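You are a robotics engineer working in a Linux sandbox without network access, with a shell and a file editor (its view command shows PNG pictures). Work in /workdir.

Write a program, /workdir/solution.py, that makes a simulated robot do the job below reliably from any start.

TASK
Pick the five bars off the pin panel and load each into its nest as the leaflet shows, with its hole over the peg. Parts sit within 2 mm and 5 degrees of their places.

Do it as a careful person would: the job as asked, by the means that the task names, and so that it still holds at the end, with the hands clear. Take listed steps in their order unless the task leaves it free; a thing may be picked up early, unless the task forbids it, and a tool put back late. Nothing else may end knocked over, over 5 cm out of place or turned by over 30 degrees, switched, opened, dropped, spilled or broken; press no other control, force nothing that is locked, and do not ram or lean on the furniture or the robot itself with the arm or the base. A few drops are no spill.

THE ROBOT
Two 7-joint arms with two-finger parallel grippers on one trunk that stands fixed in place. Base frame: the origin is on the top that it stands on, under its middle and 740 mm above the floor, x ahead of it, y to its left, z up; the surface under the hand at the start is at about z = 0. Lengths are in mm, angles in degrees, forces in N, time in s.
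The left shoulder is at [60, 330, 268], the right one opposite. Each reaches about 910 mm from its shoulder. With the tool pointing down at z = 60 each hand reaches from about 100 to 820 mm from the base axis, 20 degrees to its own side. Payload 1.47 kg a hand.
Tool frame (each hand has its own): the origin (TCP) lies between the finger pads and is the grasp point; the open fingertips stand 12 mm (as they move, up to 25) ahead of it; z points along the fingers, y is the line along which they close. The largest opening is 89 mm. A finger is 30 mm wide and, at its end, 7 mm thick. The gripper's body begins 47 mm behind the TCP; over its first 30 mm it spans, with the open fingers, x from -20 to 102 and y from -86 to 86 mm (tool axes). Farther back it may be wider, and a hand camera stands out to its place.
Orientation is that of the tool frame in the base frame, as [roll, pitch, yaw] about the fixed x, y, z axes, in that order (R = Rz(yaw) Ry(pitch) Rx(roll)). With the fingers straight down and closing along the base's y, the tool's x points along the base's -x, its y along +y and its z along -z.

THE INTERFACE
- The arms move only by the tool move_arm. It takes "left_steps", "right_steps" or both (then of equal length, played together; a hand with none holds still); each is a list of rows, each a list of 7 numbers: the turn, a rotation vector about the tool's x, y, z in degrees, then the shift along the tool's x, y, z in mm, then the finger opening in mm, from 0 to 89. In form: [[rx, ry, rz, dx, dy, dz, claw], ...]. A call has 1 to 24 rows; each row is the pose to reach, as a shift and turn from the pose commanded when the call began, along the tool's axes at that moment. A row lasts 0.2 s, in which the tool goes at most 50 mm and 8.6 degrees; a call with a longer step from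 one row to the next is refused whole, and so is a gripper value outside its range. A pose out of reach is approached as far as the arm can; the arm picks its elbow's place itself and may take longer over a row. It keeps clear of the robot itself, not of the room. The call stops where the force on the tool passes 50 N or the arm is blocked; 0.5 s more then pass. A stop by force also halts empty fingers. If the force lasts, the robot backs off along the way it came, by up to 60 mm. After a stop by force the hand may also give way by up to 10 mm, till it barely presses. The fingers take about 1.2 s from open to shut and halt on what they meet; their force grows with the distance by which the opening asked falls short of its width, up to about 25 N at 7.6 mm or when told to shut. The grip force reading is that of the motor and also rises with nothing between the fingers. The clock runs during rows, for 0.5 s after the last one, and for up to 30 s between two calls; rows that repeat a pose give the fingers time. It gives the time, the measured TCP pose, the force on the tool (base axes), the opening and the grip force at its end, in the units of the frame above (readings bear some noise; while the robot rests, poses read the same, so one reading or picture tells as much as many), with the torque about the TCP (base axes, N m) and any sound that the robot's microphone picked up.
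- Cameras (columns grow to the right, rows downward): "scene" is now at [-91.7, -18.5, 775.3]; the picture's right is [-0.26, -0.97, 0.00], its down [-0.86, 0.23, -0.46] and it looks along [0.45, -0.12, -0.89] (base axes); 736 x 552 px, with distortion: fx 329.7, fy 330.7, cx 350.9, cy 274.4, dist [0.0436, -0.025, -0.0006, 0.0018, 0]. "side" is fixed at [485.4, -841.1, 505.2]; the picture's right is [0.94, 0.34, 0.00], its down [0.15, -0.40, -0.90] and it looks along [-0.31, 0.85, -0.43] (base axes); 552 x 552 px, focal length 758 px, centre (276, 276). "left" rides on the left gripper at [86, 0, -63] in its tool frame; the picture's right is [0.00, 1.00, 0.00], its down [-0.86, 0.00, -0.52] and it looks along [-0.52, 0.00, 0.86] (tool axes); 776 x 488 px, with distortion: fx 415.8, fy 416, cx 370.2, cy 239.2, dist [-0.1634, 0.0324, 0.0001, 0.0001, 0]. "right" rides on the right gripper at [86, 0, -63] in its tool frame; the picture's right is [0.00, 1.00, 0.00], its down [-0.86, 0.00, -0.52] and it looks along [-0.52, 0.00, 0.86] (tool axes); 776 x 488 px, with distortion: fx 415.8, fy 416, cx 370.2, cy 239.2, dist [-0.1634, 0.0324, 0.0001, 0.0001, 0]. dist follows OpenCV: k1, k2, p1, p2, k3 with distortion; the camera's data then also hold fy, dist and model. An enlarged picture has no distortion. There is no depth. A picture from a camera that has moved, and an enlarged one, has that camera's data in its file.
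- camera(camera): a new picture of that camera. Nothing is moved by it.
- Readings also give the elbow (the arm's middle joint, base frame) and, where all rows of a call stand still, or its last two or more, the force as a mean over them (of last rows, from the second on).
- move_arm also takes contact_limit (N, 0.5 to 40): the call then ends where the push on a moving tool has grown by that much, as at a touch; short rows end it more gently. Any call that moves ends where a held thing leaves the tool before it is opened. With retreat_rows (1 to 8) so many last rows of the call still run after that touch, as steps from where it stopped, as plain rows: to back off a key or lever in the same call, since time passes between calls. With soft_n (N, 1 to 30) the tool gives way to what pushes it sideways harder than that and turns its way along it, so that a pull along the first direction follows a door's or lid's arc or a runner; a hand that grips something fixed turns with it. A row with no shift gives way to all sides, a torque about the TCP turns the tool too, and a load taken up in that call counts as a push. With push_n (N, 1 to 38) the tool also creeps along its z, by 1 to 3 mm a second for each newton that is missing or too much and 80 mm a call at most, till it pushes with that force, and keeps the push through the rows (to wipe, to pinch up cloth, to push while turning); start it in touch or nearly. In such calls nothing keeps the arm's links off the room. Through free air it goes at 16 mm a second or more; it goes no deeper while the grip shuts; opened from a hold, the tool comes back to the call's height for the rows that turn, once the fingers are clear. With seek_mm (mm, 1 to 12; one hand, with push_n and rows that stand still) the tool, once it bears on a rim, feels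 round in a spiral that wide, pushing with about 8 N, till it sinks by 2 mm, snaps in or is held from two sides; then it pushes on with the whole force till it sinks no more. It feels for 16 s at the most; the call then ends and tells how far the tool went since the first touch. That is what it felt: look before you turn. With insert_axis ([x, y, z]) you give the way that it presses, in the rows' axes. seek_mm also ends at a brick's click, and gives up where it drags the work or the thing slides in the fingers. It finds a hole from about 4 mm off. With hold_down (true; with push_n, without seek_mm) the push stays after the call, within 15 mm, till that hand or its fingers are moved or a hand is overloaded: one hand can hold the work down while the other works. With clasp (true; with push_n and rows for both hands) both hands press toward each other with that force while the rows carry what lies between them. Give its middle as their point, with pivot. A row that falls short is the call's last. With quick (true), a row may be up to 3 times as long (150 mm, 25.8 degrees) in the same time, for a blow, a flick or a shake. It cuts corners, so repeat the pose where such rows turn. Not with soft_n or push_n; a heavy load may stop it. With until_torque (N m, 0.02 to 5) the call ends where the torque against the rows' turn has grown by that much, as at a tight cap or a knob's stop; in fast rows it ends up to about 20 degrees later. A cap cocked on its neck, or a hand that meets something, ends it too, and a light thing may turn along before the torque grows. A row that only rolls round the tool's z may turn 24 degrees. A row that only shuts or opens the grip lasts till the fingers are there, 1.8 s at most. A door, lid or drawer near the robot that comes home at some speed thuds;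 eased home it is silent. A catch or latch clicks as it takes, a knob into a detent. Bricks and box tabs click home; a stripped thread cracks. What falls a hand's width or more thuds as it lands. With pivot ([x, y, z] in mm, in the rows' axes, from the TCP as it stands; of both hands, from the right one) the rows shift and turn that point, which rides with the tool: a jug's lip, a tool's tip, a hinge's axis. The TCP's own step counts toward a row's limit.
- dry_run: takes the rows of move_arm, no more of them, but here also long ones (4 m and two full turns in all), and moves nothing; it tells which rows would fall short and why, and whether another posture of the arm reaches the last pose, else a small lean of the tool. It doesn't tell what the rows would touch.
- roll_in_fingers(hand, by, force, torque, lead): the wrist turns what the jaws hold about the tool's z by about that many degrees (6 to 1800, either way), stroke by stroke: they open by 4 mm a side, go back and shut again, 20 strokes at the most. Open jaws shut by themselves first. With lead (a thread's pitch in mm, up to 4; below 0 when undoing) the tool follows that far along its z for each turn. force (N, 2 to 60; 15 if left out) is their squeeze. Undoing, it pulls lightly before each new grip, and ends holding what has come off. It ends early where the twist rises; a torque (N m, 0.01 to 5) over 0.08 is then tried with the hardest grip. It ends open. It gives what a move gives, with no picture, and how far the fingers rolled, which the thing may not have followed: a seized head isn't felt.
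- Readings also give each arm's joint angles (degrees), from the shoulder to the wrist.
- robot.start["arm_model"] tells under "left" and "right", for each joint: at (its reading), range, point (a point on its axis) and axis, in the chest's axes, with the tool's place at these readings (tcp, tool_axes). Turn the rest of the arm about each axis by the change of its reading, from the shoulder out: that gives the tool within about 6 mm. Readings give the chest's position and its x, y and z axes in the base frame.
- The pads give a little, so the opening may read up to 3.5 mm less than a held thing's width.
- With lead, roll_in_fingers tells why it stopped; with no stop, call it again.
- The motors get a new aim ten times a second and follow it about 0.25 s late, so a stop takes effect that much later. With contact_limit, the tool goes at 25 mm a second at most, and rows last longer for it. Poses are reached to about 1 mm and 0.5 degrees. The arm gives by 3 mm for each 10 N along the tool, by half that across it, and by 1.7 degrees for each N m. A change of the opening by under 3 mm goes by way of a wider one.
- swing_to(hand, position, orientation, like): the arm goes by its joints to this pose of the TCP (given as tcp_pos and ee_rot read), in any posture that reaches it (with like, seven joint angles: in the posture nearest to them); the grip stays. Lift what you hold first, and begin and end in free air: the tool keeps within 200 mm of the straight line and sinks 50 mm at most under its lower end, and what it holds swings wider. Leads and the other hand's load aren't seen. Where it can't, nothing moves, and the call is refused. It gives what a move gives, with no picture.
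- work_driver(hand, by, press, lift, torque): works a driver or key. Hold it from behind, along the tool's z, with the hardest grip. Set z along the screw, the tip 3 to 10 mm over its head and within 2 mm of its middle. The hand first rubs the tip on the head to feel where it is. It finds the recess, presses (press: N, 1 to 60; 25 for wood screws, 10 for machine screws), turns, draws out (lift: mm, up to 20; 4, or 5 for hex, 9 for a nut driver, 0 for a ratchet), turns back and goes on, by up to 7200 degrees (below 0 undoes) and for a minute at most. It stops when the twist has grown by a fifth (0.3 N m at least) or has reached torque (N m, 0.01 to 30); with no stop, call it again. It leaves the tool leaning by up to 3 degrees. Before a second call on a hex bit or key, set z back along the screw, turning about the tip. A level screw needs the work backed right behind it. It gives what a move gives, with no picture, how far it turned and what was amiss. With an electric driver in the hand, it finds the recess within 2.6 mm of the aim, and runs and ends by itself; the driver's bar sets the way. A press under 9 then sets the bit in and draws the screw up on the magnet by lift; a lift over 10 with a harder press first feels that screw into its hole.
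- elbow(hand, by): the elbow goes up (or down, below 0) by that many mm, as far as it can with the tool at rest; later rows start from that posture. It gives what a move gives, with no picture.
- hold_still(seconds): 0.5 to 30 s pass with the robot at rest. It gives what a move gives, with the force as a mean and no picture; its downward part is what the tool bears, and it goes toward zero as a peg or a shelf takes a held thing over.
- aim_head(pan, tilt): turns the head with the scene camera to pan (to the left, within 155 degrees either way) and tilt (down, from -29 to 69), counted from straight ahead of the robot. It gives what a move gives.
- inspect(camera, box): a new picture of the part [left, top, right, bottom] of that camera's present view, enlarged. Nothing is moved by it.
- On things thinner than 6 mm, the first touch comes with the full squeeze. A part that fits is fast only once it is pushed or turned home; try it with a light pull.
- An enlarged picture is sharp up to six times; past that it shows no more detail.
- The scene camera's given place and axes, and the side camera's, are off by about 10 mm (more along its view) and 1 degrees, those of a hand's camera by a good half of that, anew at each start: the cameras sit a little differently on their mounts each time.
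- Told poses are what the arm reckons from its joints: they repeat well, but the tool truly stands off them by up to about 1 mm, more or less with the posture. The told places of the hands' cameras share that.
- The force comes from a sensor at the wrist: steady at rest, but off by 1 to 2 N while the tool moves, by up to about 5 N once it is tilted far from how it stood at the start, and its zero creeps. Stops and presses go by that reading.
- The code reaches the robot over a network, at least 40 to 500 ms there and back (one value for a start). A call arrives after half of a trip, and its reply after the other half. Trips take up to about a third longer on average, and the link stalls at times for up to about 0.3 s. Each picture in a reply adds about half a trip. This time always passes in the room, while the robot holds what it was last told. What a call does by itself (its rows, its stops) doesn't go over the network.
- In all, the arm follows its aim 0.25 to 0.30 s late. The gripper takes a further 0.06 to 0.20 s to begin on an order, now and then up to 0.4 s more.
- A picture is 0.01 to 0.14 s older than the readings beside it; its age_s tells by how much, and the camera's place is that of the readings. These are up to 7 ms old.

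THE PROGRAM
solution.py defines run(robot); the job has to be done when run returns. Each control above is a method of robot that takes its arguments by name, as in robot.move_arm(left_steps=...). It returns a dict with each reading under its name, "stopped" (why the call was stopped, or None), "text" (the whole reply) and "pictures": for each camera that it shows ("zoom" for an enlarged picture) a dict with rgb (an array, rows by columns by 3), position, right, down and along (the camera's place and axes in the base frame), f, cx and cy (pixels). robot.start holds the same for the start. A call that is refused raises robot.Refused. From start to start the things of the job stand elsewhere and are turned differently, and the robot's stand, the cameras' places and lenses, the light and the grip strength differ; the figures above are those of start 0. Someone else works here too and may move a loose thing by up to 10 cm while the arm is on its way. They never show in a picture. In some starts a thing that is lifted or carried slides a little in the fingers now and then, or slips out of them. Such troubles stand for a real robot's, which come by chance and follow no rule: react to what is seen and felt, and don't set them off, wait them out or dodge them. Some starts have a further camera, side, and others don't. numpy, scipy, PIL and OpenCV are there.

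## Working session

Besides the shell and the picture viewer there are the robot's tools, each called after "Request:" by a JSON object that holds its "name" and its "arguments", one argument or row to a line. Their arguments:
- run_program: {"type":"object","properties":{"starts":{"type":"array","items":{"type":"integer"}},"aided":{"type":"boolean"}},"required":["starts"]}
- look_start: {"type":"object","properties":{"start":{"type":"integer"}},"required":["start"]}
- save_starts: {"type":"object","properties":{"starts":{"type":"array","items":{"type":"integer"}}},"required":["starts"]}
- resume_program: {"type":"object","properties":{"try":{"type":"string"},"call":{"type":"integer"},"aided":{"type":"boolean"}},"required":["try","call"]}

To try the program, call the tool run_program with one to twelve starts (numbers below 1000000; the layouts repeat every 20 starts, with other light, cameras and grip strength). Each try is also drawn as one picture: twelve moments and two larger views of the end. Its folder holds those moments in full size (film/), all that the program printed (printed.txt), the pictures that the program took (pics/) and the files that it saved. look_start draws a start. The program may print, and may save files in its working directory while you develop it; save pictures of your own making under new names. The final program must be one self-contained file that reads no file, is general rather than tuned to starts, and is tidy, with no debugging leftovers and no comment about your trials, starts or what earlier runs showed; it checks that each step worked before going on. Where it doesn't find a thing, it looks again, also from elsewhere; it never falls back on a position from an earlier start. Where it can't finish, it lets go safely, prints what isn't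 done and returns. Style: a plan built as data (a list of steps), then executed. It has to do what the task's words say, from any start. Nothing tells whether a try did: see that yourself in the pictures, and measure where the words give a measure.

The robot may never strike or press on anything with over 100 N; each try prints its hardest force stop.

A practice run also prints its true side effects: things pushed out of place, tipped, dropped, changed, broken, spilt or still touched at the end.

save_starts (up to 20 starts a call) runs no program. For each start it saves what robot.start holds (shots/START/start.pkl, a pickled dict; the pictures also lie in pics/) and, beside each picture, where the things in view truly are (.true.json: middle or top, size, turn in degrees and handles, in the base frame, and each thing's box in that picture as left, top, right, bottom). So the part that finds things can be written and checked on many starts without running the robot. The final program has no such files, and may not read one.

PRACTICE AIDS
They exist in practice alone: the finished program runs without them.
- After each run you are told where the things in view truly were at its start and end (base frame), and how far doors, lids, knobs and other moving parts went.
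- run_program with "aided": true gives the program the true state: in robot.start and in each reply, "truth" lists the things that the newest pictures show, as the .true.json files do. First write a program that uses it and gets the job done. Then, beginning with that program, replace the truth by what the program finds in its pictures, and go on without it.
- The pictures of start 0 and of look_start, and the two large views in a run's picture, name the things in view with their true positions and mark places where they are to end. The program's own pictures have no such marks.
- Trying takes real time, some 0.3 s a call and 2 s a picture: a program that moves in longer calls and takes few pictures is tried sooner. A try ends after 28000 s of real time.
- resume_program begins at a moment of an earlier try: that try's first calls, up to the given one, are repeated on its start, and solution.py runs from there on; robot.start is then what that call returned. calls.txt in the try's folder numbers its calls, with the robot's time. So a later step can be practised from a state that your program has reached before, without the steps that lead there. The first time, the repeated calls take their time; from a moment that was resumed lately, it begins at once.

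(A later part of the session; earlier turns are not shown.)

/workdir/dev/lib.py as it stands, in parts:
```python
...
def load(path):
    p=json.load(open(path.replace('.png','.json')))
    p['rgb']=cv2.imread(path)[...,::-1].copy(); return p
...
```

```bash
cd /workdir && ls -la . src dev runs && cat src/10_head.py src/20_parts.py
```

```text
.:
total 68
drwxr-xr-x  8 agent agent  4096 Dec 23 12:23 .
drwxr-xr-x 22 root  root   4096 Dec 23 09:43 ..
drwxr-xr-x  2 agent agent  4096 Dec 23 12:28 dev
drwxr-xr-x  2 agent agent  4096 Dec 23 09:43 pics
drwxr-xr-x 10 agent agent  4096 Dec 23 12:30 runs
drwxr-xr-x 22 agent agent  4096 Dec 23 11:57 shots
-rw-r--r--  1 agent agent 34196 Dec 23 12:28 solution.py
drwxr-xr-x  2 agent agent  4096 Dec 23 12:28 src
drwxr-xr-x  3 agent agent  4096 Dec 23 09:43 start0

dev:
total 30628
drwxr-xr-x 2 agent agent     4096 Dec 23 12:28 .
drwxr-xr-x 8 agent agent     4096 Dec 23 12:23 ..
-rw-r--r-- 1 agent agent    11994 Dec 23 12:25 S.py
-rw-r--r-- 1 agent agent   764118 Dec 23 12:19 a.png
-rw-r--r-- 1 agent agent  1539407 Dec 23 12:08 b.png
-rw-r--r-- 1 agent agent     2654 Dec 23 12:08 ba0.py
-rw-r--r-- 1 agent agent     1658 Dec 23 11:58 base.py
-rw-r--r-- 1 agent agent     1690 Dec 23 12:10 base2.py
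-rw-r--r-- 1 agent agent  2806771 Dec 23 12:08 c.png
-rw-r--r-- 1 agent agent     1007 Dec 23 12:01 cam.py
-rw-r--r-- 1 agent agent 14745636 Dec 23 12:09 cams.pkl
-rw-r--r-- 1 agent agent      381 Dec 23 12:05 k2.py
-rw-r--r-- 1 agent agent     1612 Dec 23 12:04 kin.py
-rw-r--r-- 1 agent agent      613 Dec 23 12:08 kv.py
-rw-r--r-- 1 agent agent      473 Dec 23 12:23 lib.py
-rw-r--r-- 1 agent agent      499 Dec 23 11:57 m1.py
-rw-r--r-- 1 agent agent      623 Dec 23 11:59 mont.py
-rw-r--r-- 1 agent agent      467 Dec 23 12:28 run_survey.py
-rw-r--r-- 1 agent agent  2185179 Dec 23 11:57 scene_0.png
-rw-r--r-- 1 agent agent  2396839 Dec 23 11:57 scene_12.png
-rw-r--r-- 1 agent agent  2217429 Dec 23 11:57 scene_16.png
-rw-r--r-- 1 agent agent  2193532 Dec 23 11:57 scene_4.png
-rw-r--r-- 1 agent agent  2399293 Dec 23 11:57 scene_8.png
-rw-r--r-- 1 agent agent     1366 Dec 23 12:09 t1.py
-rw-r--r-- 1 agent agent     1280 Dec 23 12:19 t2.py
-rw-r--r-- 1 agent agent     1343 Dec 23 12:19 t3.py
-rw-r--r-- 1 agent agent      871 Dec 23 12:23 t4.py
-rw-r--r-- 1 agent agent     2199 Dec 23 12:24 t5.py
-rw-r--r-- 1 agent agent      667 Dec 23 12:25 t6.py
-rw-r--r-- 1 agent agent     1158 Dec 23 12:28 tail_rec.py

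runs:
total 40
drwxr-xr-x 10 agent agent 4096 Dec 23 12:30 .
drwxr-xr-x  8 agent agent 4096 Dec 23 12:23 ..
drwxr-xr-x  4 agent agent 4096 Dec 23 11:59 002_start0
drwxr-xr-x  4 agent agent 4096 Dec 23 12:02 003_start0
drwxr-xr-x  4 agent agent 4096 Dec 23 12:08 004_start0
drwxr-xr-x  4 agent agent 4096 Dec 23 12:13 005_start0
drwxr-xr-x  4 agent agent 4096 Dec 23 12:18 006_start0
drwxr-xr-x  4 agent agent 4096 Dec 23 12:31 007_start0
drwxr-xr-x  4 agent agent 4096 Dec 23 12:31 007_start10
drwxr-xr-x  4 agent agent 4096 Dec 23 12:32 007_start7

src:
total 52
drwxr-xr-x 2 agent agent 4096 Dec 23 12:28 .
drwxr-xr-x 8 agent agent 4096 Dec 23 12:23 ..
-rw-r--r-- 1 agent agent 2331 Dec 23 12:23 10_head.py
-rw-r--r-- 1 agent agent 4437 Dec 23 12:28 20_parts.py
-rw-r--r-- 1 agent agent 7356 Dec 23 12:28 30_view.py
-rw-r--r-- 1 agent agent 5955 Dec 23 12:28 50_bench.py
-rw-r--r-- 1 agent agent 4707 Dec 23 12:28 60_arm.py
-rw-r--r-- 1 agent agent 7785 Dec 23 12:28 70_job.py
"""Load the five drilled bars from the pin panel into their nests, as the leaflet shows.

The right hand does the work. Its camera is calibrated on the number discs and screws of the panel
and the fixture, and every later picture is tied to the same marks, so that a bar and its place are
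always measured against each other. Lengths are in mm, angles in degrees, poses are 4 x 4 matrices.
"""
from collections import namedtuple
from itertools import product

import cv2
import numpy as np
from scipy.optimize import least_squares, linear_sum_assignment
from scipy.spatial.transform import Rotation


class Setback(Exception):
    """A step did not work out; it may be tried again."""


class Dropped(Setback):
    """The bar has left the fingers."""


# ---------------------------------------------------------------- geometry

def frame(xyz=(0, 0, 0), yaw=0.0, pitch=0.0, roll=0.0):
    pose = np.eye(4)
    pose[:3, :3] = Rotation.from_euler("xyz", [roll, pitch, yaw], degrees=True).as_matrix()
    pose[:3, 3] = xyz
    return pose


def small(change):
    """The pose made of a shift and a rotation vector."""
    pose = np.eye(4)
    pose[:3, :3] = Rotation.from_rotvec(change[3:], degrees=True).as_matrix()
    pose[:3, 3] = change[:3]
    return pose


def between(start, end):
    """Shift and rotation vector that lead from one pose to another, in the axes of the first."""
    step = np.linalg.inv(start) @ end
    return np.r_[step[:3, 3], Rotation.from_matrix(step[:3, :3]).as_rotvec(degrees=True)]


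def put(pose, points):
    return np.asarray(points, float) @ pose[:3, :3].T + pose[:3, 3]


def local(pose, points):
    return (np.asarray(points, float) - pose[:3, 3]) @ pose[:3, :3]


def raised(pose, by):
    return frame((0, 0, by)) @ pose


def heading(pose):
    return np.degrees(np.arctan2(pose[1, 0], pose[0, 0]))


def wrap(angle):
    return (angle + 180) % 360 - 180


def unit(vectors):
    return vectors / (np.linalg.norm(vectors, axis=-1, keepdims=True) + 1e-9)


def lattice(xs, ys, zs):
    return np.stack(np.meshgrid(xs, ys, zs, indexing="ij"), -1).reshape(-1, 3).astype(float)


def pointing_down(xyz, yaw, lean=0.0):
    """Tool pose whose camera faces along yaw; a positive lean makes it look more steeply down."""
    return frame(xyz, yaw) @ np.diag([-1.0, 1, -1, 1]) @ frame(pitch=lean)


# ---------------------------------------------------------------- the parts' shapes
# A part's frame stands on the bench: x away from the reader of its numbers, y to the reader's left.
# A bar's frame is at its middle, with x toward the hole.

BAR_HALF = np.array([35.0, 6.5, 3.0])
BAR_EDGE_RADIUS = 0.4
HOLE_X, HOLE_RADIUS = 27.0, 2.65
STATIONS = np.array([120.0, 60.0, 0.0, -60.0, -120.0])
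PANEL_TOP, REST_TOP, NEST_FLOOR, PEG_HEIGHT = 24.0, 31.0, 46.0, 8.0
SHEET_LEAN, SHEET_HALF_WIDTH, SHEET_HEIGHT = 30.0, 210.0, 266.0
SHEET = frame(pitch=SHEET_LEAN - 90)
PLAN_Y, PLAN_DISC_X, PLAN_BAR_X = -31.5 - 34.8 * np.arange(5), 35.0, 72.0

Mark = namedtuple("Mark", "pose radius kind")
Part = namedtuple("Part", "marks light dark blocks")

PANEL = Part(
    marks=[Mark(frame((-55, y, PANEL_TOP)), 9.45, "disc") for y in STATIONS]
    + [Mark(frame((x, y, 24.6)), 1.6, "screw") for x in (-52, 32) for y in (-146, 146)],
    light=np.r_[lattice([-12, 12, 42], np.arange(-150, 151, 15), [PANEL_TOP]),
                lattice([-55], np.arange(-150, 151, 60), [PANEL_TOP])],
    dark=np.r_[lattice([-95, 65], np.arange(-150, 151, 15), [10]),
               lattice([-40, -20, 0, 20], [-174, 174], [15])],
    blocks=[(-10, 0, 58, 158, PANEL_TOP)] + [(x, y, 3, 13.8, 37) for x in (-26, 26) for y in STATIONS])

FIXTURE = Part(
    marks=[Mark(frame((-61.2, y, 20.1), pitch=-36), 10.4, "disc") for y in STATIONS]
    + [Mark(frame((9 * s, y + 14 * s, 32.6)), 1.6, "screw") for y in STATIONS for s in (-1, 1)]
    + [Mark(frame((x, y, 28.6)), 1.6, "screw") for x in (-36, 38) for y in (-150, 150)],
    light=lattice([-55, -20, -10, 0, 10, 20], np.arange(-150, 151, 60), [28]),
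    dark=np.r_[lattice([-5, 0, 5], np.r_[STATIONS - 6, STATIONS + 6], [32]),
               lattice([-95, 72], np.arange(-150, 151, 50), [10]),
               lattice([-20, 0, 20], [-174, 174], [20])],
    blocks=[(-10, 0, 62, 158, 28)] + [(0, y, 45, 21, 32) for y in STATIONS]
    + [(x, y, 10.5, 12.5, NEST_FLOOR + PEG_HEIGHT) for x in (-30.5, 30.5) for y in STATIONS])

LEAFLET = Part(
    marks=[Mark(SHEET @ frame((x + dx * k, y + dy * k, 0)), 5.8, "disc") for k in range(5)
           for x, y, dx, dy in ((64, 171, -5.4, -32), (PLAN_DISC_X, PLAN_Y[0], 0, -34.8), (200, 171, -5.4, -32))],
    light=put(SHEET, lattice([14, 145], np.arange(-180, 181, 30), [0])),
    dark=np.r_[put(SHEET, lattice([66, 78], np.r_[PLAN_Y - 8, PLAN_Y + 8], [0])),
               lattice([-14], np.arange(-180, 181, 45), [0])],
    blocks=[])

PARTS = {"panel": PANEL, "fixture": FIXTURE, "leaflet": LEAFLET}
LEAFLET_BERTH = 3.0
MAST_BLOCKS = [(0, 0, 45, 45, 90), (-15, 0, 88, 27, 118), (-25, 0, 40, 22, 450)]

# The gripper, in the tool frame.
CAMERA = frame((86.15, 0, -63.2), yaw=90, roll=-31.12)
FINGER_HALF_WIDTH, FINGER_THIN, FINGER_THICK, FINGER_STEP = 15.5, 7.2, 14.0, 7.0
WRIST_BEHIND, WRIST_ROOM = 247.0, 195.0
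WIDE_OPEN = 89.0


def fingertip(opening):
    """How far the fingertips stand ahead of the TCP."""
    return np.interp(opening, [0, 13, 22, 35, 50, 70, 89], [24.7, 24.7, 24.4, 23.4, 21.6, 17.6, 12.0])


def finger_boxes(opening):
    """Corners of the thin and thick part of each finger, and of its knuckle."""
    inner, tip = opening / 2, fingertip(opening)
    shapes = ((FINGER_HALF_WIDTH, 0, FINGER_THIN, tip - 45, tip),
              (10, FINGER_THIN, FINGER_THICK, tip - 45, tip - FINGER_STEP),
              (15, 2, 32, -47, tip - 32))
    return [lattice([-x, x], [side * (inner + y0), side * (inner + y1)], [z0, z1])
            for side in (-1, 1) for x, y0, y1, z0, z1 in shapes]


def finger_ends(opening):
    """Points on the faces of the fingers that lead when the hand goes down."""
    xs, tip = np.linspace(-FINGER_HALF_WIDTH, FINGER_HALF_WIDTH, 9), fingertip(opening)
    one = np.r_[lattice(xs, opening / 2 + np.linspace(0, FINGER_THIN, 3), [tip]),
                lattice(xs, opening / 2 + np.array([10.5, FINGER_THICK]), [tip - FINGER_STEP])]
    return np.r_[one, one * [1, -1, 1]]


def hand_hull(opening):
    """Points on the gripper's body, knuckles, camera and wrist."""
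    return np.r_[lattice([-24, 0, 24], np.linspace(-62, 62, 7), [-47, -100]),
                 lattice([-15, 15], [-opening / 2 - 48, opening / 2 + 48], [-35]),
                 lattice([68, 86, 105], [-17, 0, 17], [-50, -95]),
                 lattice([-62], [-18, 18], [-70, -125]),
                 lattice([-50, 0, 50], [-50, 0, 50], [-150, -220, -290])]
```

```bash
cd /workdir && cat src/30_view.py src/50_bench.py
```

```text
# ---------------------------------------------------------------- pictures

class View:
    """A picture with its camera: told is the pose that the robot gives, pose the best estimate."""

    def __init__(self, picture):
        self.rgb = picture["rgb"].astype(np.float32)
        self.focal = np.array([picture["f"], picture.get("fy", picture["f"])], float)
        self.centre = np.array([picture["cx"], picture["cy"]], float) - 0.5
        self.dist = np.array(picture.get("dist", np.zeros(5)), float)
        self.size = np.array(self.rgb.shape[1::-1])
        self.told = frame(picture["position"])
        axes = np.array([picture["right"], picture["down"], picture["along"]], float).T
        self.told[:3, :3] = Rotation.from_matrix(axes).as_matrix()
        self.pose = self.told
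        self.fingers = np.zeros(self.rgb.shape[:2], np.uint8)
        self.tool, self.slack, self.sightings = None, np.zeros(6), []

    def mask_fingers(self, mount, opening):
        self.fingers[:] = 0
        for corners in finger_boxes(opening):
            cv2.fillConvexPoly(self.fingers, cv2.convexHull(np.rint(self.pixels(corners, mount)).astype(np.int32)), 1)

    def pixels(self, points, pose=None):
        p = local(self.pose if pose is None else pose, points)
        depth = np.maximum(p[..., 2], 1.0)
        x, y = np.clip(p[..., 0] / depth, -1.3, 1.3), np.clip(p[..., 1] / depth, -1.1, 1.1)
        k1, k2, p1, p2, k3 = self.dist
        r2 = x * x + y * y
        gain = 1 + r2 * (k1 + r2 * (k2 + r2 * k3))
        bent = np.stack([x * gain + 2 * p1 * x * y + p2 * (r2 + 2 * x * x),
                         y * gain + 2 * p2 * x * y + p1 * (r2 + 2 * y * y)], -1)
        return bent * self.focal + self.centre

    def at_height(self, pixels, z):
        """The points at height z that these pixels show."""
        flat = (np.asarray(pixels, float) - self.centre) / self.focal
        flat = cv2.undistortPoints(flat.reshape(-1, 1, 2), np.eye(3), self.dist).reshape(-1, 2)
        rays = np.c_[flat, np.ones(len(flat))] @ self.pose[:3, :3].T
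        return self.pose[:3, 3] + rays * ((z - self.pose[2, 3]) / np.minimum(rays[:, 2:], -1e-3))

    def shows(self, points):
        """Which points lie in the picture and are not behind a finger."""
        pixels = self.pixels(points)
        inside = np.all((pixels > 2) & (pixels < self.size - 3), axis=-1)
        column, row = np.moveaxis(np.clip(np.rint(pixels), 0, self.size - 1).astype(int), -1, 0)
        return inside & (self.fingers[row, column] == 0)

    def colours(self, points):
        """The colours at a list or a grid of points."""
        pixels = self.pixels(points).astype(np.float32)
        grid = pixels if pixels.ndim == 3 else pixels[None]
        found = cv2.remap(self.rgb, grid, None, cv2.INTER_LINEAR, borderMode=cv2.BORDER_REPLICATE)
        return found if pixels.ndim == 3 else found[0]

    def scale(self, point):
        """Pixels for each mm at a point."""
        return self.focal[0] / max(np.linalg.norm(point - self.pose[:3, 3]), 1.0)


def plane(pose, half_x, half_y, step):
    """A grid of points in a pose's xy plane: rows along y, columns along x."""
    xs, ys = (np.arange(-round(h / step), round(h / step) + 1) * step for h in (half_x, half_y))
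    return put(pose, np.stack(np.broadcast_arrays(xs[None], ys[:, None], 0.0), -1))


def redness(rgb):
    return (rgb[..., 0] - (rgb[..., 1] + rgb[..., 2]) / 2) / (rgb[..., 0] + 20)


def red_spots(view):
    """Pixels of the roundish red spots in a picture."""
    red = redness(cv2.GaussianBlur(view.rgb, (0, 0), 1.0))
    mask = cv2.morphologyEx((red > np.median(red) + 0.19).astype(np.uint8), cv2.MORPH_CLOSE, np.ones((3, 3)))
    spots = []
    for outline in cv2.findContours(mask, cv2.RETR_EXTERNAL, cv2.CHAIN_APPROX_NONE)[0]:
        middle, sides, _ = cv2.minAreaRect(outline)
        if 2 <= min(sides) and max(sides) < min(3 * min(sides), 110):
            spots.append(middle)
    return np.array(spots).reshape(-1, 2)


def find_part(view, part):
    """Rough pose of a part: its red discs vote, and its light and dark areas decide. None if unseen."""
    discs = np.array([mark.pose[:3, 3] for mark in part.marks if mark.kind == "disc"])
    spots = red_spots(view)
    if len(spots) < 3:
        return None
    seen = np.array([view.at_height(spots, z) for z in discs[:, 2]])[..., :2] @ [1, 1j]
    model = discs[:, :2] @ [1, 1j]
    guesses = {}
    for yaw in np.arange(-180, 180, 2.5):
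        origins = seen - model[:, None] * np.exp(1j * np.radians(yaw))
        misses = np.abs(origins.reshape(-1, 1, 1) - origins)
        hits = misses.min(2) < 8
        for k in np.flatnonzero(hits.sum(1) >= max(3, 0.45 * len(discs))):
            rows = np.flatnonzero(hits[k])
            guesses[tuple(rows), tuple(misses[k].argmin(1)[rows])] = None
    best, best_score = None, 0.0
    samples = np.r_[part.light, part.dark]
    expected = np.arange(len(samples)) < len(part.light)
    for rows, columns in guesses:
        a, b = model[list(rows)], seen[rows, columns]
        turn = np.angle(np.sum((b - b.mean()) * np.conj(a - a.mean())))
        origin = b.mean() - a.mean() * np.exp(1j * turn)
        pose = frame((origin.real, origin.imag, 0), np.degrees(turn))
        points = put(pose, samples)
        shown = view.shows(points)
        if min(np.sum(shown & expected), np.sum(shown & ~expected)) < 12:
            continue
        likeness = np.corrcoef(np.log(view.colours(points[shown]).mean(1) + 10), expected[shown])[0, 1]
        score = likeness + 0.3 * len(rows) / len(discs) - 0.03 * np.abs(a * np.exp(1j * turn) + origin - b).mean()
        if likeness > 0.55 and score > best_score:
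            best, best_score = pose, score
    return best


def sight_mark(view, pose, mark, reach):
    """The pixel of a disc's or screw's middle, looked for within reach of its expected pose, or None."""
    if not view.shows(put(pose, lattice([-1, 1], [-1, 1], [0]) * mark.radius)).all():
        return None
    facing = pose[:3, 2] @ unit(view.pose[:3, 3] - pose[:3, 3])
    if facing < 0.35 or view.scale(pose[:3, 3]) * mark.radius < 1.7:
        return None
    step = mark.radius / 10
    outer = mark.radius * (1.25 if mark.kind == "disc" else 1.8)
    rgb = view.colours(plane(pose, outer + reach, outer + reach, step))
    image = redness(rgb) if mark.kind == "disc" else -rgb.mean(2)
    r = np.linalg.norm(plane(np.eye(4), outer, outer, step), axis=2)
    template = np.clip((mark.radius - r) / (2 * step), -1, 1).astype(np.float32)
    used = ((r < outer) & ((r > 0.78 * mark.radius) | (mark.kind == "screw"))).astype(np.float32)
    match = np.nan_to_num(cv2.matchTemplate(image, template, cv2.TM_CCOEFF_NORMED, mask=used), posinf=0, neginf=0)
    row, column = np.unravel_index(match.argmax(), match.shape)
    if match[row, column] < 0.8 or not (0 < row < len(match) - 1 and 0 < column < len(match) - 1):
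        return None
    offset = np.array([column + summit(*match[row, column - 1:column + 2]),
                       row + summit(*match[row - 1:row + 2, column])]) - (len(match) - 1) / 2
    return view.pixels(put(pose, np.r_[offset * step, 0]))


def summit(before, top, after):
    """Where the parabola through three neighbouring values peaks."""
    return np.clip(0.5 * (before - after) / np.minimum(before - 2 * top + after, -1e-9), -0.5, 0.5)


# ---------------------------------------------------------------- what is known of the bench

class Bench:
    """The poses of the parts and bars, and how the hand camera truly sits on the tool."""

    TOOL_SLACK = np.array([0.4, 0.4, 0.4, 0.08, 0.08, 0.08])
    MOUNT_SLACK = np.array([6.0, 6.0, 6.0, 0.8, 0.8, 0.8])
    PART_SLACK = np.array([50.0, 50.0, 0.5, 10.0])

    def __init__(self):
        self.parts, self.bars = {}, {}
        self.mount_error = np.zeros(6)
        self.survey = []
        self.head_pan = 0.0

    @property
    def mount(self):
        return CAMERA @ small(self.mount_error)

    def sight(self, view, names, reaches):
        """(part, point on it, pixel) of every mark that is found within its kind's reach."""
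        sightings = []
        for name in names:
            for mark in PARTS[name].marks:
                if mark.kind in reaches:
                    pixel = sight_mark(view, self.parts[name] @ mark.pose, mark, reaches[mark.kind])
                    if pixel is not None:
                        sightings.append((name, mark.pose[:3, 3], pixel))
        return sightings

    def tie(self, view, calibrating=False):
        """Correct a hand picture's pose by the marks in it; when calibrating, the mount and parts too."""
        names = [name for name in ("panel", "fixture") if name in self.parts]
        if calibrating and view not in self.survey:
            self.survey.append(view)
        for reaches in ({"disc": 22}, {"disc": 3, "screw": 2.5}) if calibrating else ({"disc": 3, "screw": 2},):
            view.sightings = self.sight(view, names, reaches)
            self.adjust(self.survey if calibrating else [view], names if calibrating else [])

    def adjust(self, views, free_parts):
        """Bundle adjustment of the views' poses and, if parts are free, of those and the mount."""
        shared = 6 + 4 * len(free_parts) if free_parts else 0
        start = np.concatenate(([self.mount_error] if shared else [])
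                               + [np.r_[self.parts[n][:3, 3], heading(self.parts[n])] for n in free_parts]
                               + [view.slack for view in views])
        part_start = start[6:shared].reshape(-1, 4) * [1, 1, 0, 1]

        def unpack(x):
            placed = x[6:shared].reshape(-1, 4)
            parts = {**self.parts, **{n: frame(p[:3], p[3]) for n, p in zip(free_parts, placed)}}
            return (x[:6] if shared else self.mount_error), placed, parts, x[shared:].reshape(-1, 6)

        def misfit(x):
            error, placed, parts, slacks = unpack(x)
            mount = CAMERA @ small(error)
            terms = [error / self.MOUNT_SLACK, (placed - part_start) / self.PART_SLACK, slacks / self.TOOL_SLACK]
            for view, slack in zip(views, slacks):
                if view.sightings:
                    points = [put(parts[name], point) for name, point, _ in view.sightings]
                    off = view.pixels(points, view.tool @ small(slack) @ mount) - [s[2] for s in view.sightings]
                    terms.append(off / 0.25 / (1 + (off / 0.5) ** 2) ** 0.25)
            return np.concatenate([term.ravel() for term in terms])

        self.mount_error, _, self.parts, slacks = unpack(least_squares(misfit, start, x_scale="jac", max_nfev=30).x)
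        for view, slack in zip(views, slacks):
            view.slack, view.pose = slack, view.tool @ small(slack) @ self.mount

    def spans(self, name):
        """Whether the survey has seen marks at both ends of a part, so that no station is miscounted."""
        ys = [point[1] for view in self.survey for part, point, _ in view.sightings if part == name]
        return len(ys) >= 8 and min(ys) < -100 and max(ys) > 100

    def fit_leaflet(self, view):
        """Set the leaflet's pose by its printed discs in this view; False if too few of them show."""
        for reach in (10, 3):
            sightings = self.sight(view, ["leaflet"], {"disc": reach})
            if len(sightings) < 6:
                return False
            points, pixels = (np.array([s[k] for s in sightings]) for k in (1, 2))
            pose = self.parts["leaflet"]
            fit = least_squares(lambda x: (view.pixels(put(frame((*x[:2], 0), x[2]), points)) - pixels).ravel(),
                                [*pose[:2, 3], heading(pose)], loss="soft_l1")
            self.parts["leaflet"] = frame((*fit.x[:2], 0), fit.x[2])
        return True

    def heights(self, points, margin=0.0, without=None):
        """How high the things reach under these points, if each is grown sideways by margin."""
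        blocks = [(self.parts[name], block) for name in self.parts for block in PARTS[name].blocks]
        blocks += [(frame(yaw=self.head_pan), block) for block in MAST_BLOCKS]
        blocks += [(frame(bar[:3, 3], heading(bar)), (0, 0, 35, 6.5, np.abs(bar[2, :3]) @ BAR_HALF))
                   for colour, bar in self.bars.items() if colour != without]
        top = np.zeros(points.shape[:-1])
        for pose, (x, y, half_x, half_y, height) in blocks:
            p = local(pose, points)
            inside = (np.abs(p[..., 0] - x) < half_x + margin) & (np.abs(p[..., 1] - y) < half_y + margin)
            top = np.where(inside, np.maximum(top, pose[2, 3] + height), top)
        if "leaflet" in self.parts:
            p = local(self.parts["leaflet"], points)
            slope = np.minimum((p[..., 0] + margin + LEAFLET_BERTH) / np.tan(np.radians(SHEET_LEAN)), SHEET_HEIGHT)
            behind = (np.abs(p[..., 1]) < SHEET_HALF_WIDTH + margin + LEAFLET_BERTH) & (p[..., 0] < 200 + margin)
            top = np.where(behind, np.maximum(top, slope), top)
        return top

    def headroom(self, poses, points, margin, without=None):
        """For each tool pose, the least height of these tool points over the things."""
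        placed = np.array([put(pose, points) for pose in poses])
        return (placed[..., 2] - self.heights(placed, margin, without)).min(1)
```

```bash
cd /workdir && cat src/60_arm.py src/70_job.py dev/lib.py dev/tail_rec.py dev/run_survey.py dev/mont.py
```

```text
# ---------------------------------------------------------------- moving

def tool_yaw(pose):
    return np.degrees(np.arctan2(-pose[0, 1], pose[1, 1]))


def in_rows(start, poses, step, turn=7.0):
    """These poses with enough others between them that no row is longer than step or turn."""
    rows = []
    for pose in poses:
        change = between(start, pose)
        count = max(1, int(np.ceil(max(np.linalg.norm(change[:3]) / step, np.linalg.norm(change[3:]) / turn) - 1e-6)))
        rows += [start @ small(change * k / count) for k in range(1, count + 1)]
        start = pose
    return rows


def arc(start, end, turn):
    """Poses along the straight line from start to end, while the tool turns by turn about the vertical."""
    level = [frame(yaw=-tool_yaw(pose)) @ pose for pose in (start, end)]
    tilt = between(*level) * [0, 0, 0, 1, 1, 1]
    shift = end[:3, 3] - start[:3, 3]
    count = int(np.ceil(max(np.linalg.norm(shift) / 28, np.hypot(turn, np.linalg.norm(tilt)) / 6.5, 1)))
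    poses = []
    for share in np.arange(1, count + 1) / count:
        pose = frame(yaw=tool_yaw(start) + turn * share) @ level[0] @ small(tilt * share)
        pose[:3, 3] = start[:3, 3] + shift * share
        poses.append(pose)
    return poses


class Arm:
    """One arm. pose is where the tool reads; aim is where it was last told to be."""

    def __init__(self, robot, side):
        self.robot, self.side = robot, side
        self.base = np.add(robot.start["arm_model"][side]["point"][0], robot.start["chest position"])
        self.read(robot.start)
        self.aim, self.opening = self.pose, self.gap

    def read(self, reply):
        self.pose = frame(reply[self.side + "_tcp_pos"], *reply[self.side + "_ee_rot"][::-1])
        self.gap = reply[self.side + "_finger_gap"]
        self.joints = reply[self.side + "_joint angles"]

    def steps(self, poses):
        changes = [between(self.aim, pose) for pose in poses]
        return {self.side + "_steps": [[*map(float, np.r_[c[3:], c[:3]]), float(self.opening)] for c in changes]}

    def move(self, poses, step=30.0, **options):
        """Go through the poses. Returns None, or why the arm stopped."""
        rows = in_rows(self.aim, poses, step)
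        for first in range(0, len(rows), 24):
            batch = rows[first:first + 24]
            reply = self.robot.move_arm(**self.steps(batch), **options)
            self.read(reply)
            off = between(batch[-1], self.pose)
            if reply["stopped"] or np.linalg.norm(off[:3]) > 4 or np.linalg.norm(off[3:]) > 2:
                self.aim = self.pose
                return reply["stopped"] or "out of reach"
            self.aim = batch[-1] @ small(0.15 * off)
        return None

    def grip(self, opening):
        self.opening = opening
        self.move([self.aim])

    def reaches(self, poses):
        picks = np.unique(np.linspace(0, len(poses) - 1, 24).round().astype(int))
        try:
            return "every row is in reach" in self.robot.dry_run(**self.steps([poses[k] for k in picks]))["text"]
        except self.robot.Refused:
            return False

    def swing(self, pose):
        """Go to a pose in whichever posture reaches it. False if the arm cannot."""
        angles = Rotation.from_matrix(pose[:3, :3]).as_euler("xyz", degrees=True)
        try:
            reply = self.robot.swing_to(hand=self.side, position=pose[:3, 3].tolist(), orientation=angles.tolist())
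        except self.robot.Refused:
            return False
        self.read(reply)
        self.aim = self.pose
        return not reply["stopped"]

    def wrist_offset(self, pose):
        """Where the wrist stands from the arm's base, seen from above."""
        return (put(pose, [0, 0, -WRIST_BEHIND]) - self.base)[:2]

    def eased(self, pose, share=1.0):
        """The pose, tipped about the TCP as far as it takes to keep the wrist from the shoulder."""
        out = self.wrist_offset(pose)
        lack = np.clip((WRIST_ROOM - np.linalg.norm(out)) / WRIST_BEHIND, 0, 0.6)
        tip = small(np.r_[0, 0, 0, unit(np.array([-out[1], out[0], 0])) * np.degrees(np.arcsin(lack)) * share])
        eased = tip @ pose
        eased[:3, 3] = pose[:3, 3]
        return eased

    def turns_to(self, pose):
        """The turns about the vertical that lead to a pose, the best for the last joint first."""
        here, there = (np.degrees(np.arctan2(*self.wrist_offset(p)[::-1])) for p in (self.aim, pose))
        turns = wrap(tool_yaw(pose) - tool_yaw(self.aim)) + np.array([0, -360, 360])
        last_joint = self.joints[6] + wrap(there - here) - turns
        return [turn for off, turn in sorted(zip(np.abs(last_joint + 20), turns)) if off < 215]


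# ---------------------------------------------------------------- the job

CARRY_HEIGHT, OVER_LEAFLET = 112.0, 330.0


class Job:
    def __init__(self, robot):
        self.robot = robot
        self.arm, self.spare = Arm(robot, "right"), Arm(robot, "left")
        self.bench = Bench()
        self.held = None

    # -- looking

    def look(self, box=None, calibrating=False):
        """A picture of the hand camera, tied to the marks that it shows."""
        if box is None:
            picture = self.robot.camera(camera="right")["pictures"]["right"]
        else:
            picture = self.robot.inspect(camera="right", box=[int(v) for v in box])["pictures"]["zoom"]
        view = View(picture)
        view.tool = view.told @ np.linalg.inv(CAMERA)
        view.tool[:3, 3] = self.arm.pose[:3, 3]
        view.pose = view.tool @ self.bench.mount
        view.mask_fingers(self.bench.mount, self.arm.gap)
        self.bench.tie(view, calibrating)
        return view

    def viewpoint(self, target, yaw, slant, distance):
        """Tool pose that shows the target clear of the fingers, along a line slant off the vertical."""
        pose = self.arm.eased(pointing_down(target, yaw, 20 - slant))
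        for _ in range(2):
            in_view = put(pose @ CAMERA, distance * unit(np.array([0, -0.2, 1])))
            pose = self.arm.eased(frame(target - in_view) @ pose)
        return pose

    def look_at(self, target, yaw, slant, distance, **how):
        """Go where the target can be seen and take a picture; None if no such place is in reach."""
        for more_slant, farther in ((0, 0), (0, 50), (12, 50), (-12, 100)):
            if self.travel(self.viewpoint(target, yaw, slant + more_slant, distance + farther)):
                return self.look(**how)
        return None

    # -- travelling

    def is_free(self, poses):
        opening = max(self.arm.gap, self.arm.opening)
        points = np.r_[hand_hull(opening), finger_ends(opening)]
        if self.held:
            points = np.r_[points, lattice(np.linspace(-45, 45, 7), [-7, 7], [fingertip(13) + 4])]
        if "leaflet" not in self.bench.parts:
            return min(put(pose, points)[:, 2].min() for pose in poses) > SHEET_HEIGHT + 10
        return self.bench.headroom(poses, points, 6, self.held).min() > 4

    def routes(self, goal):
        """Ways to a pose: up, across with a turn, and down; the low and direct ones first."""
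        start = self.arm.aim
        lowest = CARRY_HEIGHT if "leaflet" in self.bench.parts else OVER_LEAFLET
        middle = self.bench.parts["panel"][:3, 3] if "panel" in self.bench.parts else start[:3, 3]
        for floor, turn in product((lowest, lowest + 70, OVER_LEAFLET + 20), self.arm.turns_to(goal)):
            top, over = (raised(pose, max(0, floor - pose[2, 3])) for pose in (start, goal))
            ways = [[(over, turn)]]
            if abs(turn) > 40:
                for spot in (top[:3, 3], (*middle[:2], floor), over[:3, 3]):
                    before, after = top.copy(), over.copy()
                    before[:3, 3] = after[:3, 3] = spot
                    ways.append([(before, 0), (after, turn), (over, 0)])
                ways.insert(1, ways.pop(0))
            for way in ways:
                across = [top]
                for pose, by in way:
                    if np.linalg.norm(between(across[-1], pose)) > 0.01 or by:
                        across += arc(across[-1], pose, by)
                across = [self.arm.eased(pose, min(1, k / 3, (len(across) - 1 - k) / 3)) for k, pose in enumerate(across)]
                if self.is_free(across):
                    yield across[int(floor <= start[2, 3]):] + [goal] * int(floor > goal[2, 3] or len(across) == 1)

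    def travel(self, goal, then=()):
        """Go to a pose by a clear route from which the poses in then are in reach. False if there is none."""
        for tried, route in enumerate(self.routes(goal)):
            if self.arm.reaches(route + list(then)):
                self.go(route)
                return True
            if tried >= 7:
                break
        return False

    def go(self, poses, **options):
        stop = self.arm.move(poses, **options)
        if stop:
            raise Setback(stop)

    # -- steps of the survey

    def find_panel(self):
        """Find the pin panel roughly with the head camera, turning the head if it is not in view."""
        picture = self.robot.start["pictures"]["scene"]
        for pan in (None, 0, -40, 40, -80, 80):
            if pan is not None:
                self.robot.aim_head(pan=pan, tilt=62)
                picture = self.robot.camera(camera="scene")["pictures"]["scene"]
            panel = find_part(View(picture), PANEL)
            if panel is not None:
                self.bench.parts["panel"] = panel
                return
        raise Setback("the pin panel is not in view")

    def make_room(self):
        """Turn the mast's bracket square to the panel and park the left hand high and aside."""
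        panel, spare = self.bench.parts["panel"], self.spare
        self.bench.head_pan = float(np.clip(heading(panel), -150, 150))
        self.robot.aim_head(pan=self.bench.head_pan, tilt=62)
        spots = [spare.base + (300 * np.cos(a), 300 * np.sin(a), 0) for a in np.radians(np.arange(30, -70, -5))]
        depth = max(300, local(panel, spare.aim[:3, 3])[0])
        spot = next((p for p in spots if local(panel, p)[0] < depth), spots[-1])
        lifted = raised(spare.aim, max(0, OVER_LEAFLET + 30 - spare.aim[2, 3]))
        parked = spare.aim.copy()
        parked[:3, 3] = (*spot[:2], 470)
        spare.move([lifted, parked], step=40)
        if spare.pose[2, 3] < OVER_LEAFLET:
            raise Setback("the left hand is still in the way")

    def overview(self):
        """From above the leaflet's height, find the panel, the fixture and the leaflet."""
        bench = self.bench
        panel = bench.parts.pop("panel")
        self.arm.opening = WIDE_OPEN
        for x, y, lean in ((60, -120, 8), (60, -260, 14), (60, 30, 8), (120, -170, 0), (110, -400, 20), (60, 200, 8)):
            if not self.travel(self.arm.eased(pointing_down(put(panel, (x, y, OVER_LEAFLET + 20)), heading(panel), lean))):
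                continue
            view = self.look()
            for name in ("panel", "fixture"):
                if name not in bench.parts and (pose := find_part(view, PARTS[name])) is not None:
                    if all(np.linalg.norm((pose - other)[:2, 3]) > 110 for other in bench.parts.values()):
                        bench.parts[name] = pose
            bench.tie(view, calibrating=True)
            if "leaflet" not in bench.parts and (pose := find_part(view, LEAFLET)) is not None:
                bench.parts["leaflet"] = pose
                if not bench.fit_leaflet(view):
                    del bench.parts["leaflet"]
            if len(bench.parts) == len(PARTS):
                return
        missing = [name for name in PARTS if name not in bench.parts]
        bench.parts.setdefault("panel", panel)
        raise Setback("not found: " + ", ".join(missing))

    def calibrate(self):
        """See panel and fixture from several sides, which fixes their poses and the camera's mount."""
        bench = self.bench
        self.arm.opening = 22
        for name, side, slant in (("panel", 0, 2), ("panel", -90, 15), ("panel", 180, 20), ("fixture", 180, 26)):
            part = bench.parts[name]
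            self.look_at(put(part, (-10, 0, 30)), heading(part) + side, slant, 310 if side == -90 else 225, calibrating=True)
        if not (bench.spans("panel") and bench.spans("fixture")):
            raise Setback("the marks on the panel and the fixture could not be confirmed")
        bench.fit_leaflet(bench.survey[0])

import glob,types,sys,pickle,json,numpy as np,cv2
src=''.join(open(f).read() for f in sorted(glob.glob('/workdir/src/[0-9]*.py')))
open('/workdir/dev/S.py','w').write(src)
import S
from S import *
np.set_printoptions(precision=2,suppress=True,linewidth=170)
def load(path):
    p=json.load(open(path.replace('.png','.json')))
    p['rgb']=cv2.imread(path)[...,::-1].copy(); return p
def xyy(T): return None if T is None else np.round([T[0,3],T[1,3],heading(T)],1).tolist()


import pickle as _pk
class _Rec:
    def __init__(s, r): s._r = r; s.start = r.start; s.Refused = r.Refused; s.log = [('start', {}, s._pack(r.start))]
    def _pack(s, o):
        o = dict(o)
        o['pictures'] = {k: {**p, 'rgb': cv2.imencode('.png', p['rgb'])[1]} for k, p in o.get('pictures', {}).items()}
        return o
    def __getattr__(s, n):
        def f(**kw):
            try: o = getattr(s._r, n)(**kw)
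            except s.Refused as e:
                s.log.append((n, kw, str(e))); print('   [refused]', n, str(e)[:150]); raise
            s.log.append((n, kw, s._pack(o)))
            if n == 'dry_run' and 'every row' not in o['text']: print('   [dry %d]' % (len(s.log) - 1), o['text'][:260].replace('right hand would fall short','').replace('(1 is at the shoulder)',''))
            if o.get('stopped') and 'as much as was asked' not in o['stopped']: print('   [stop %d]' % (len(s.log) - 1), o['stopped'][:200])
            return o
        return f
_run = run
def run(robot):
    r = _Rec(robot)
    np.set_printoptions(precision=2, suppress=True, linewidth=170)
    try: _run(r)
    finally: _pk.dump(r.log, open('log.pkl', 'wb'))

def run(robot):
    j=Job(robot); j.find_panel(); j.make_room(); j.overview()
    v=j.bench.survey[-1]; c=v.pixels(put(j.bench.parts['leaflet']@SHEET,[65,-100,0]))
    j.look(box=np.clip([c[0]-130,c[1]-82,c[0]+130,c[1]+82],0,[776,488,776,488]))
    j.calibrate()
    b=j.bench
    print('mount',b.mount_error,{n:np.r_[p[:3,3],heading(p)] for n,p in b.parts.items()},[len(v.sightings) for v in b.survey],np.abs([v.slack for v in b.survey]).max(0),j.spare.pose[:3,3])
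import sys,cv2,numpy as np
out=sys.argv[1]; cols=int(sys.argv[2]); fs=sys.argv[3:]
ims=[cv2.imread(f) for f in fs]
import os
sc=float(os.environ.get('SC',1))
ims=[cv2.resize(i,None,fx=sc,fy=sc,interpolation=cv2.INTER_AREA if sc<1 else cv2.INTER_CUBIC) for i in ims]
H=max(i.shape[0] for i in ims); W=max(i.shape[1] for i in ims)
rows=(len(ims)+cols-1)//cols
m=np.zeros((rows*H,cols*W,3),np.uint8)
for k,(i,f) in enumerate(zip(ims,fs)):
    cv2.putText(i,'/'.join(f.split('/')[-3::2])[-28:],(4,14),0,0.45,(0,255,255),1)
    m[k//cols*H:k//cols*H+i.shape[0],k%cols*W:k%cols*W+i.shape[1]]=i
cv2.imwrite(out,m); print(m.shape)
```

```bash
cd /workdir && ls runs/007_start0 runs/007_start0/pics runs/007_start7/pics runs/005_start0 runs/005_start0/pics; cat runs/007_start7/calls.txt | head -70; cat shots/7/pics/*scene.true.json | head -c 3500; ls shots/7 shots/7/pics
```

```text
runs/005_start0:
calls.txt
film
film.png
keep.pkl
pics
printed.txt
solution.py

runs/005_start0/pics:
000_left.json
000_left.png
000_right.json
000_right.png
000_scene.json
000_scene.png
000_side.json
000_side.png
061_right.json
061_right.png
063_right.json
063_right.png
065_right.json
065_right.png
068_right.json
068_right.png
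069_zoom.json
069_zoom.png
073_right.json
073_right.png
076_right.json
076_right.png
080_right.json
080_right.png
082_right.json
082_right.png
084_right.json
084_right.png

runs/007_start0:
calls.txt
film
film.png
log.pkl
pics
printed.txt
solution.py

runs/007_start0/pics:
000_left.json
000_left.png
000_right.json
000_right.png
000_scene.json
000_scene.png
000_side.json
000_side.png
006_right.json
006_right.png
007_zoom.json
007_zoom.png
011_right.json
011_right.png
015_right.json
015_right.png
019_right.json
019_right.png
022_right.json
022_right.png

runs/007_start7/pics:
000_left.json
000_left.png
000_right.json
000_right.png
000_scene.json
000_scene.png
000_side.json
000_side.png
006_right.json
006_right.png
007_zoom.json
007_zoom.png
010_right.json
010_right.png
048_right.json
048_right.png
052_right.json
052_right.png
1 2.3 s aim_head
2 4.8 s move_arm
3 4.9 s dry_run
4 9.5 s move_arm
5 9.5 s camera
6 10.6 s inspect
7 10.7 s dry_run
8 13.1 s move_arm
9 13.1 s camera
10 13.5 s dry_run
11 13.6 s dry_run
12 13.6 s dry_run
13 13.7 s dry_run
14 13.7 s dry_run
15 13.8 s dry_run
16 13.8 s dry_run
17 13.9 s dry_run
18 13.9 s dry_run
19 14.0 s dry_run
20 14.1 s dry_run
21 14.1 s dry_run
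22 14.2 s dry_run
23 14.2 s dry_run
24 14.3 s dry_run
25 14.3 s dry_run
26 14.4 s dry_run
27 14.4 s dry_run
28 14.5 s dry_run
29 14.6 s dry_run
30 14.6 s dry_run
31 14.6 s dry_run
32 14.7 s dry_run
33 14.8 s dry_run
34 14.8 s dry_run
35 14.9 s dry_run
36 14.9 s dry_run
37 15.0 s dry_run
38 15.1 s dry_run
39 15.1 s dry_run
40 15.2 s dry_run
41 15.2 s dry_run
42 15.3 s dry_run
43 20.7 s move_arm
44 22.7 s move_arm
45 22.7 s camera
46 23.0 s dry_run
47 26.2 s move_arm
48 26.3 s camera
{"time_s": 0.0, "things": [{"name": "drilled brass bar", "centre": [145.0, -137.0, 27.0], "size": [13.0, 70.0, 6.0], "yaw": 125.0, "tilt": 0, "foot_top_z": [24.0, 30.0], "box": [283, 348, 313, 360]}, {"name": "drilled black bar", "centre": [67.0, -81.0, 33.0], "size": [13.0, 70.0, 6.0], "yaw": -45.0, "tilt": 9, "foot_top_z": [24.0, 41.0], "box": [284, 393, 317, 400]}, {"name": "drilled blue bar", "centre": [239.0, -251.0, 33.0], "size": [13.0, 70.0, 6.0], "yaw": -45.0, "tilt": 9, "foot_top_z": [24.0, 41.0], "box": [296, 292, 325, 299]}, {"name": "drilled steel bar", "centre": [120.0, -113.0, 34.0], "size": [13.0, 70.0, 6.0], "yaw": 135.0, "tilt": 0, "foot_top_z": [31.0, 37.0], "box": [280, 364, 313, 372]}, {"name": "drilled red bar", "centre": [178.0, -190.0, 27.0], "size": [13.0, 70.0, 6.0], "yaw": 140.0, "tilt": 0, "foot_top_z": [24.0, 30.0], "box": [292, 326, 322, 332]}, {"name": "leaflet", "centre": [431.0, -134.0, 133.0], "size": [420.0, 193.0, 265.0], "yaw": -59.0, "tilt": 0, "foot_top_z": [0.0, 265.0], "box": [99, 142, 293, 367]}]}shots/7:
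pics
start.pkl

shots/7/pics:
000_left.json
000_left.png
000_left.true.json
000_right.json
000_right.png
000_right.true.json
000_scene.json
000_scene.png
000_scene.true.json
000_side.json
000_side.png
000_side.true.json
```

```bash
cd /workdir && cat > dev/lm.py <<'E'
import sys,pickle,cv2,numpy as np
# lm.py run out cols scale [indices]
log=pickle.load(open(f'/workdir/runs/{sys.argv[1]}/log.pkl','rb'))
want=[int(a) for a in sys.argv[5:]]
ims=[]
for k,(n,kw,o) in enumerate(log):
    if n in('camera','inspect') and (not want or k in want):
        for c,p in o['pictures'].items():
            i=cv2.imdecode(p['rgb'],1)[...,::-1].copy()
            sc=float(sys.argv[4])*776/i.shape[1]
            i=cv2.resize(i,None,fx=sc,fy=sc,interpolation=cv2.INTER_AREA if sc<1 else cv2.INTER_CUBIC)
            cv2.putText(i,str(k),(4,16),0,0.55,(0,255,255),2); ims.append(i)
cols=int(sys.argv[3])
H=max(i.shape[0] for i in ims); W=max(i.shape[1] for i in ims)
m=np.zeros(((len(ims)+cols-1)//cols*H,cols*W,3),np.uint8)
for k,i in enumerate(ims): m[k//cols*H:k//cols*H+i.shape[0],k%cols*W:k%cols*W+i.shape[1]]=i
cv2.imwrite(sys.argv[2],m); print(m.shape)
E
python dev/lm.py 007_start7 dev/a.png 2 1
```

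```text
(1464, 1552, 3)
```

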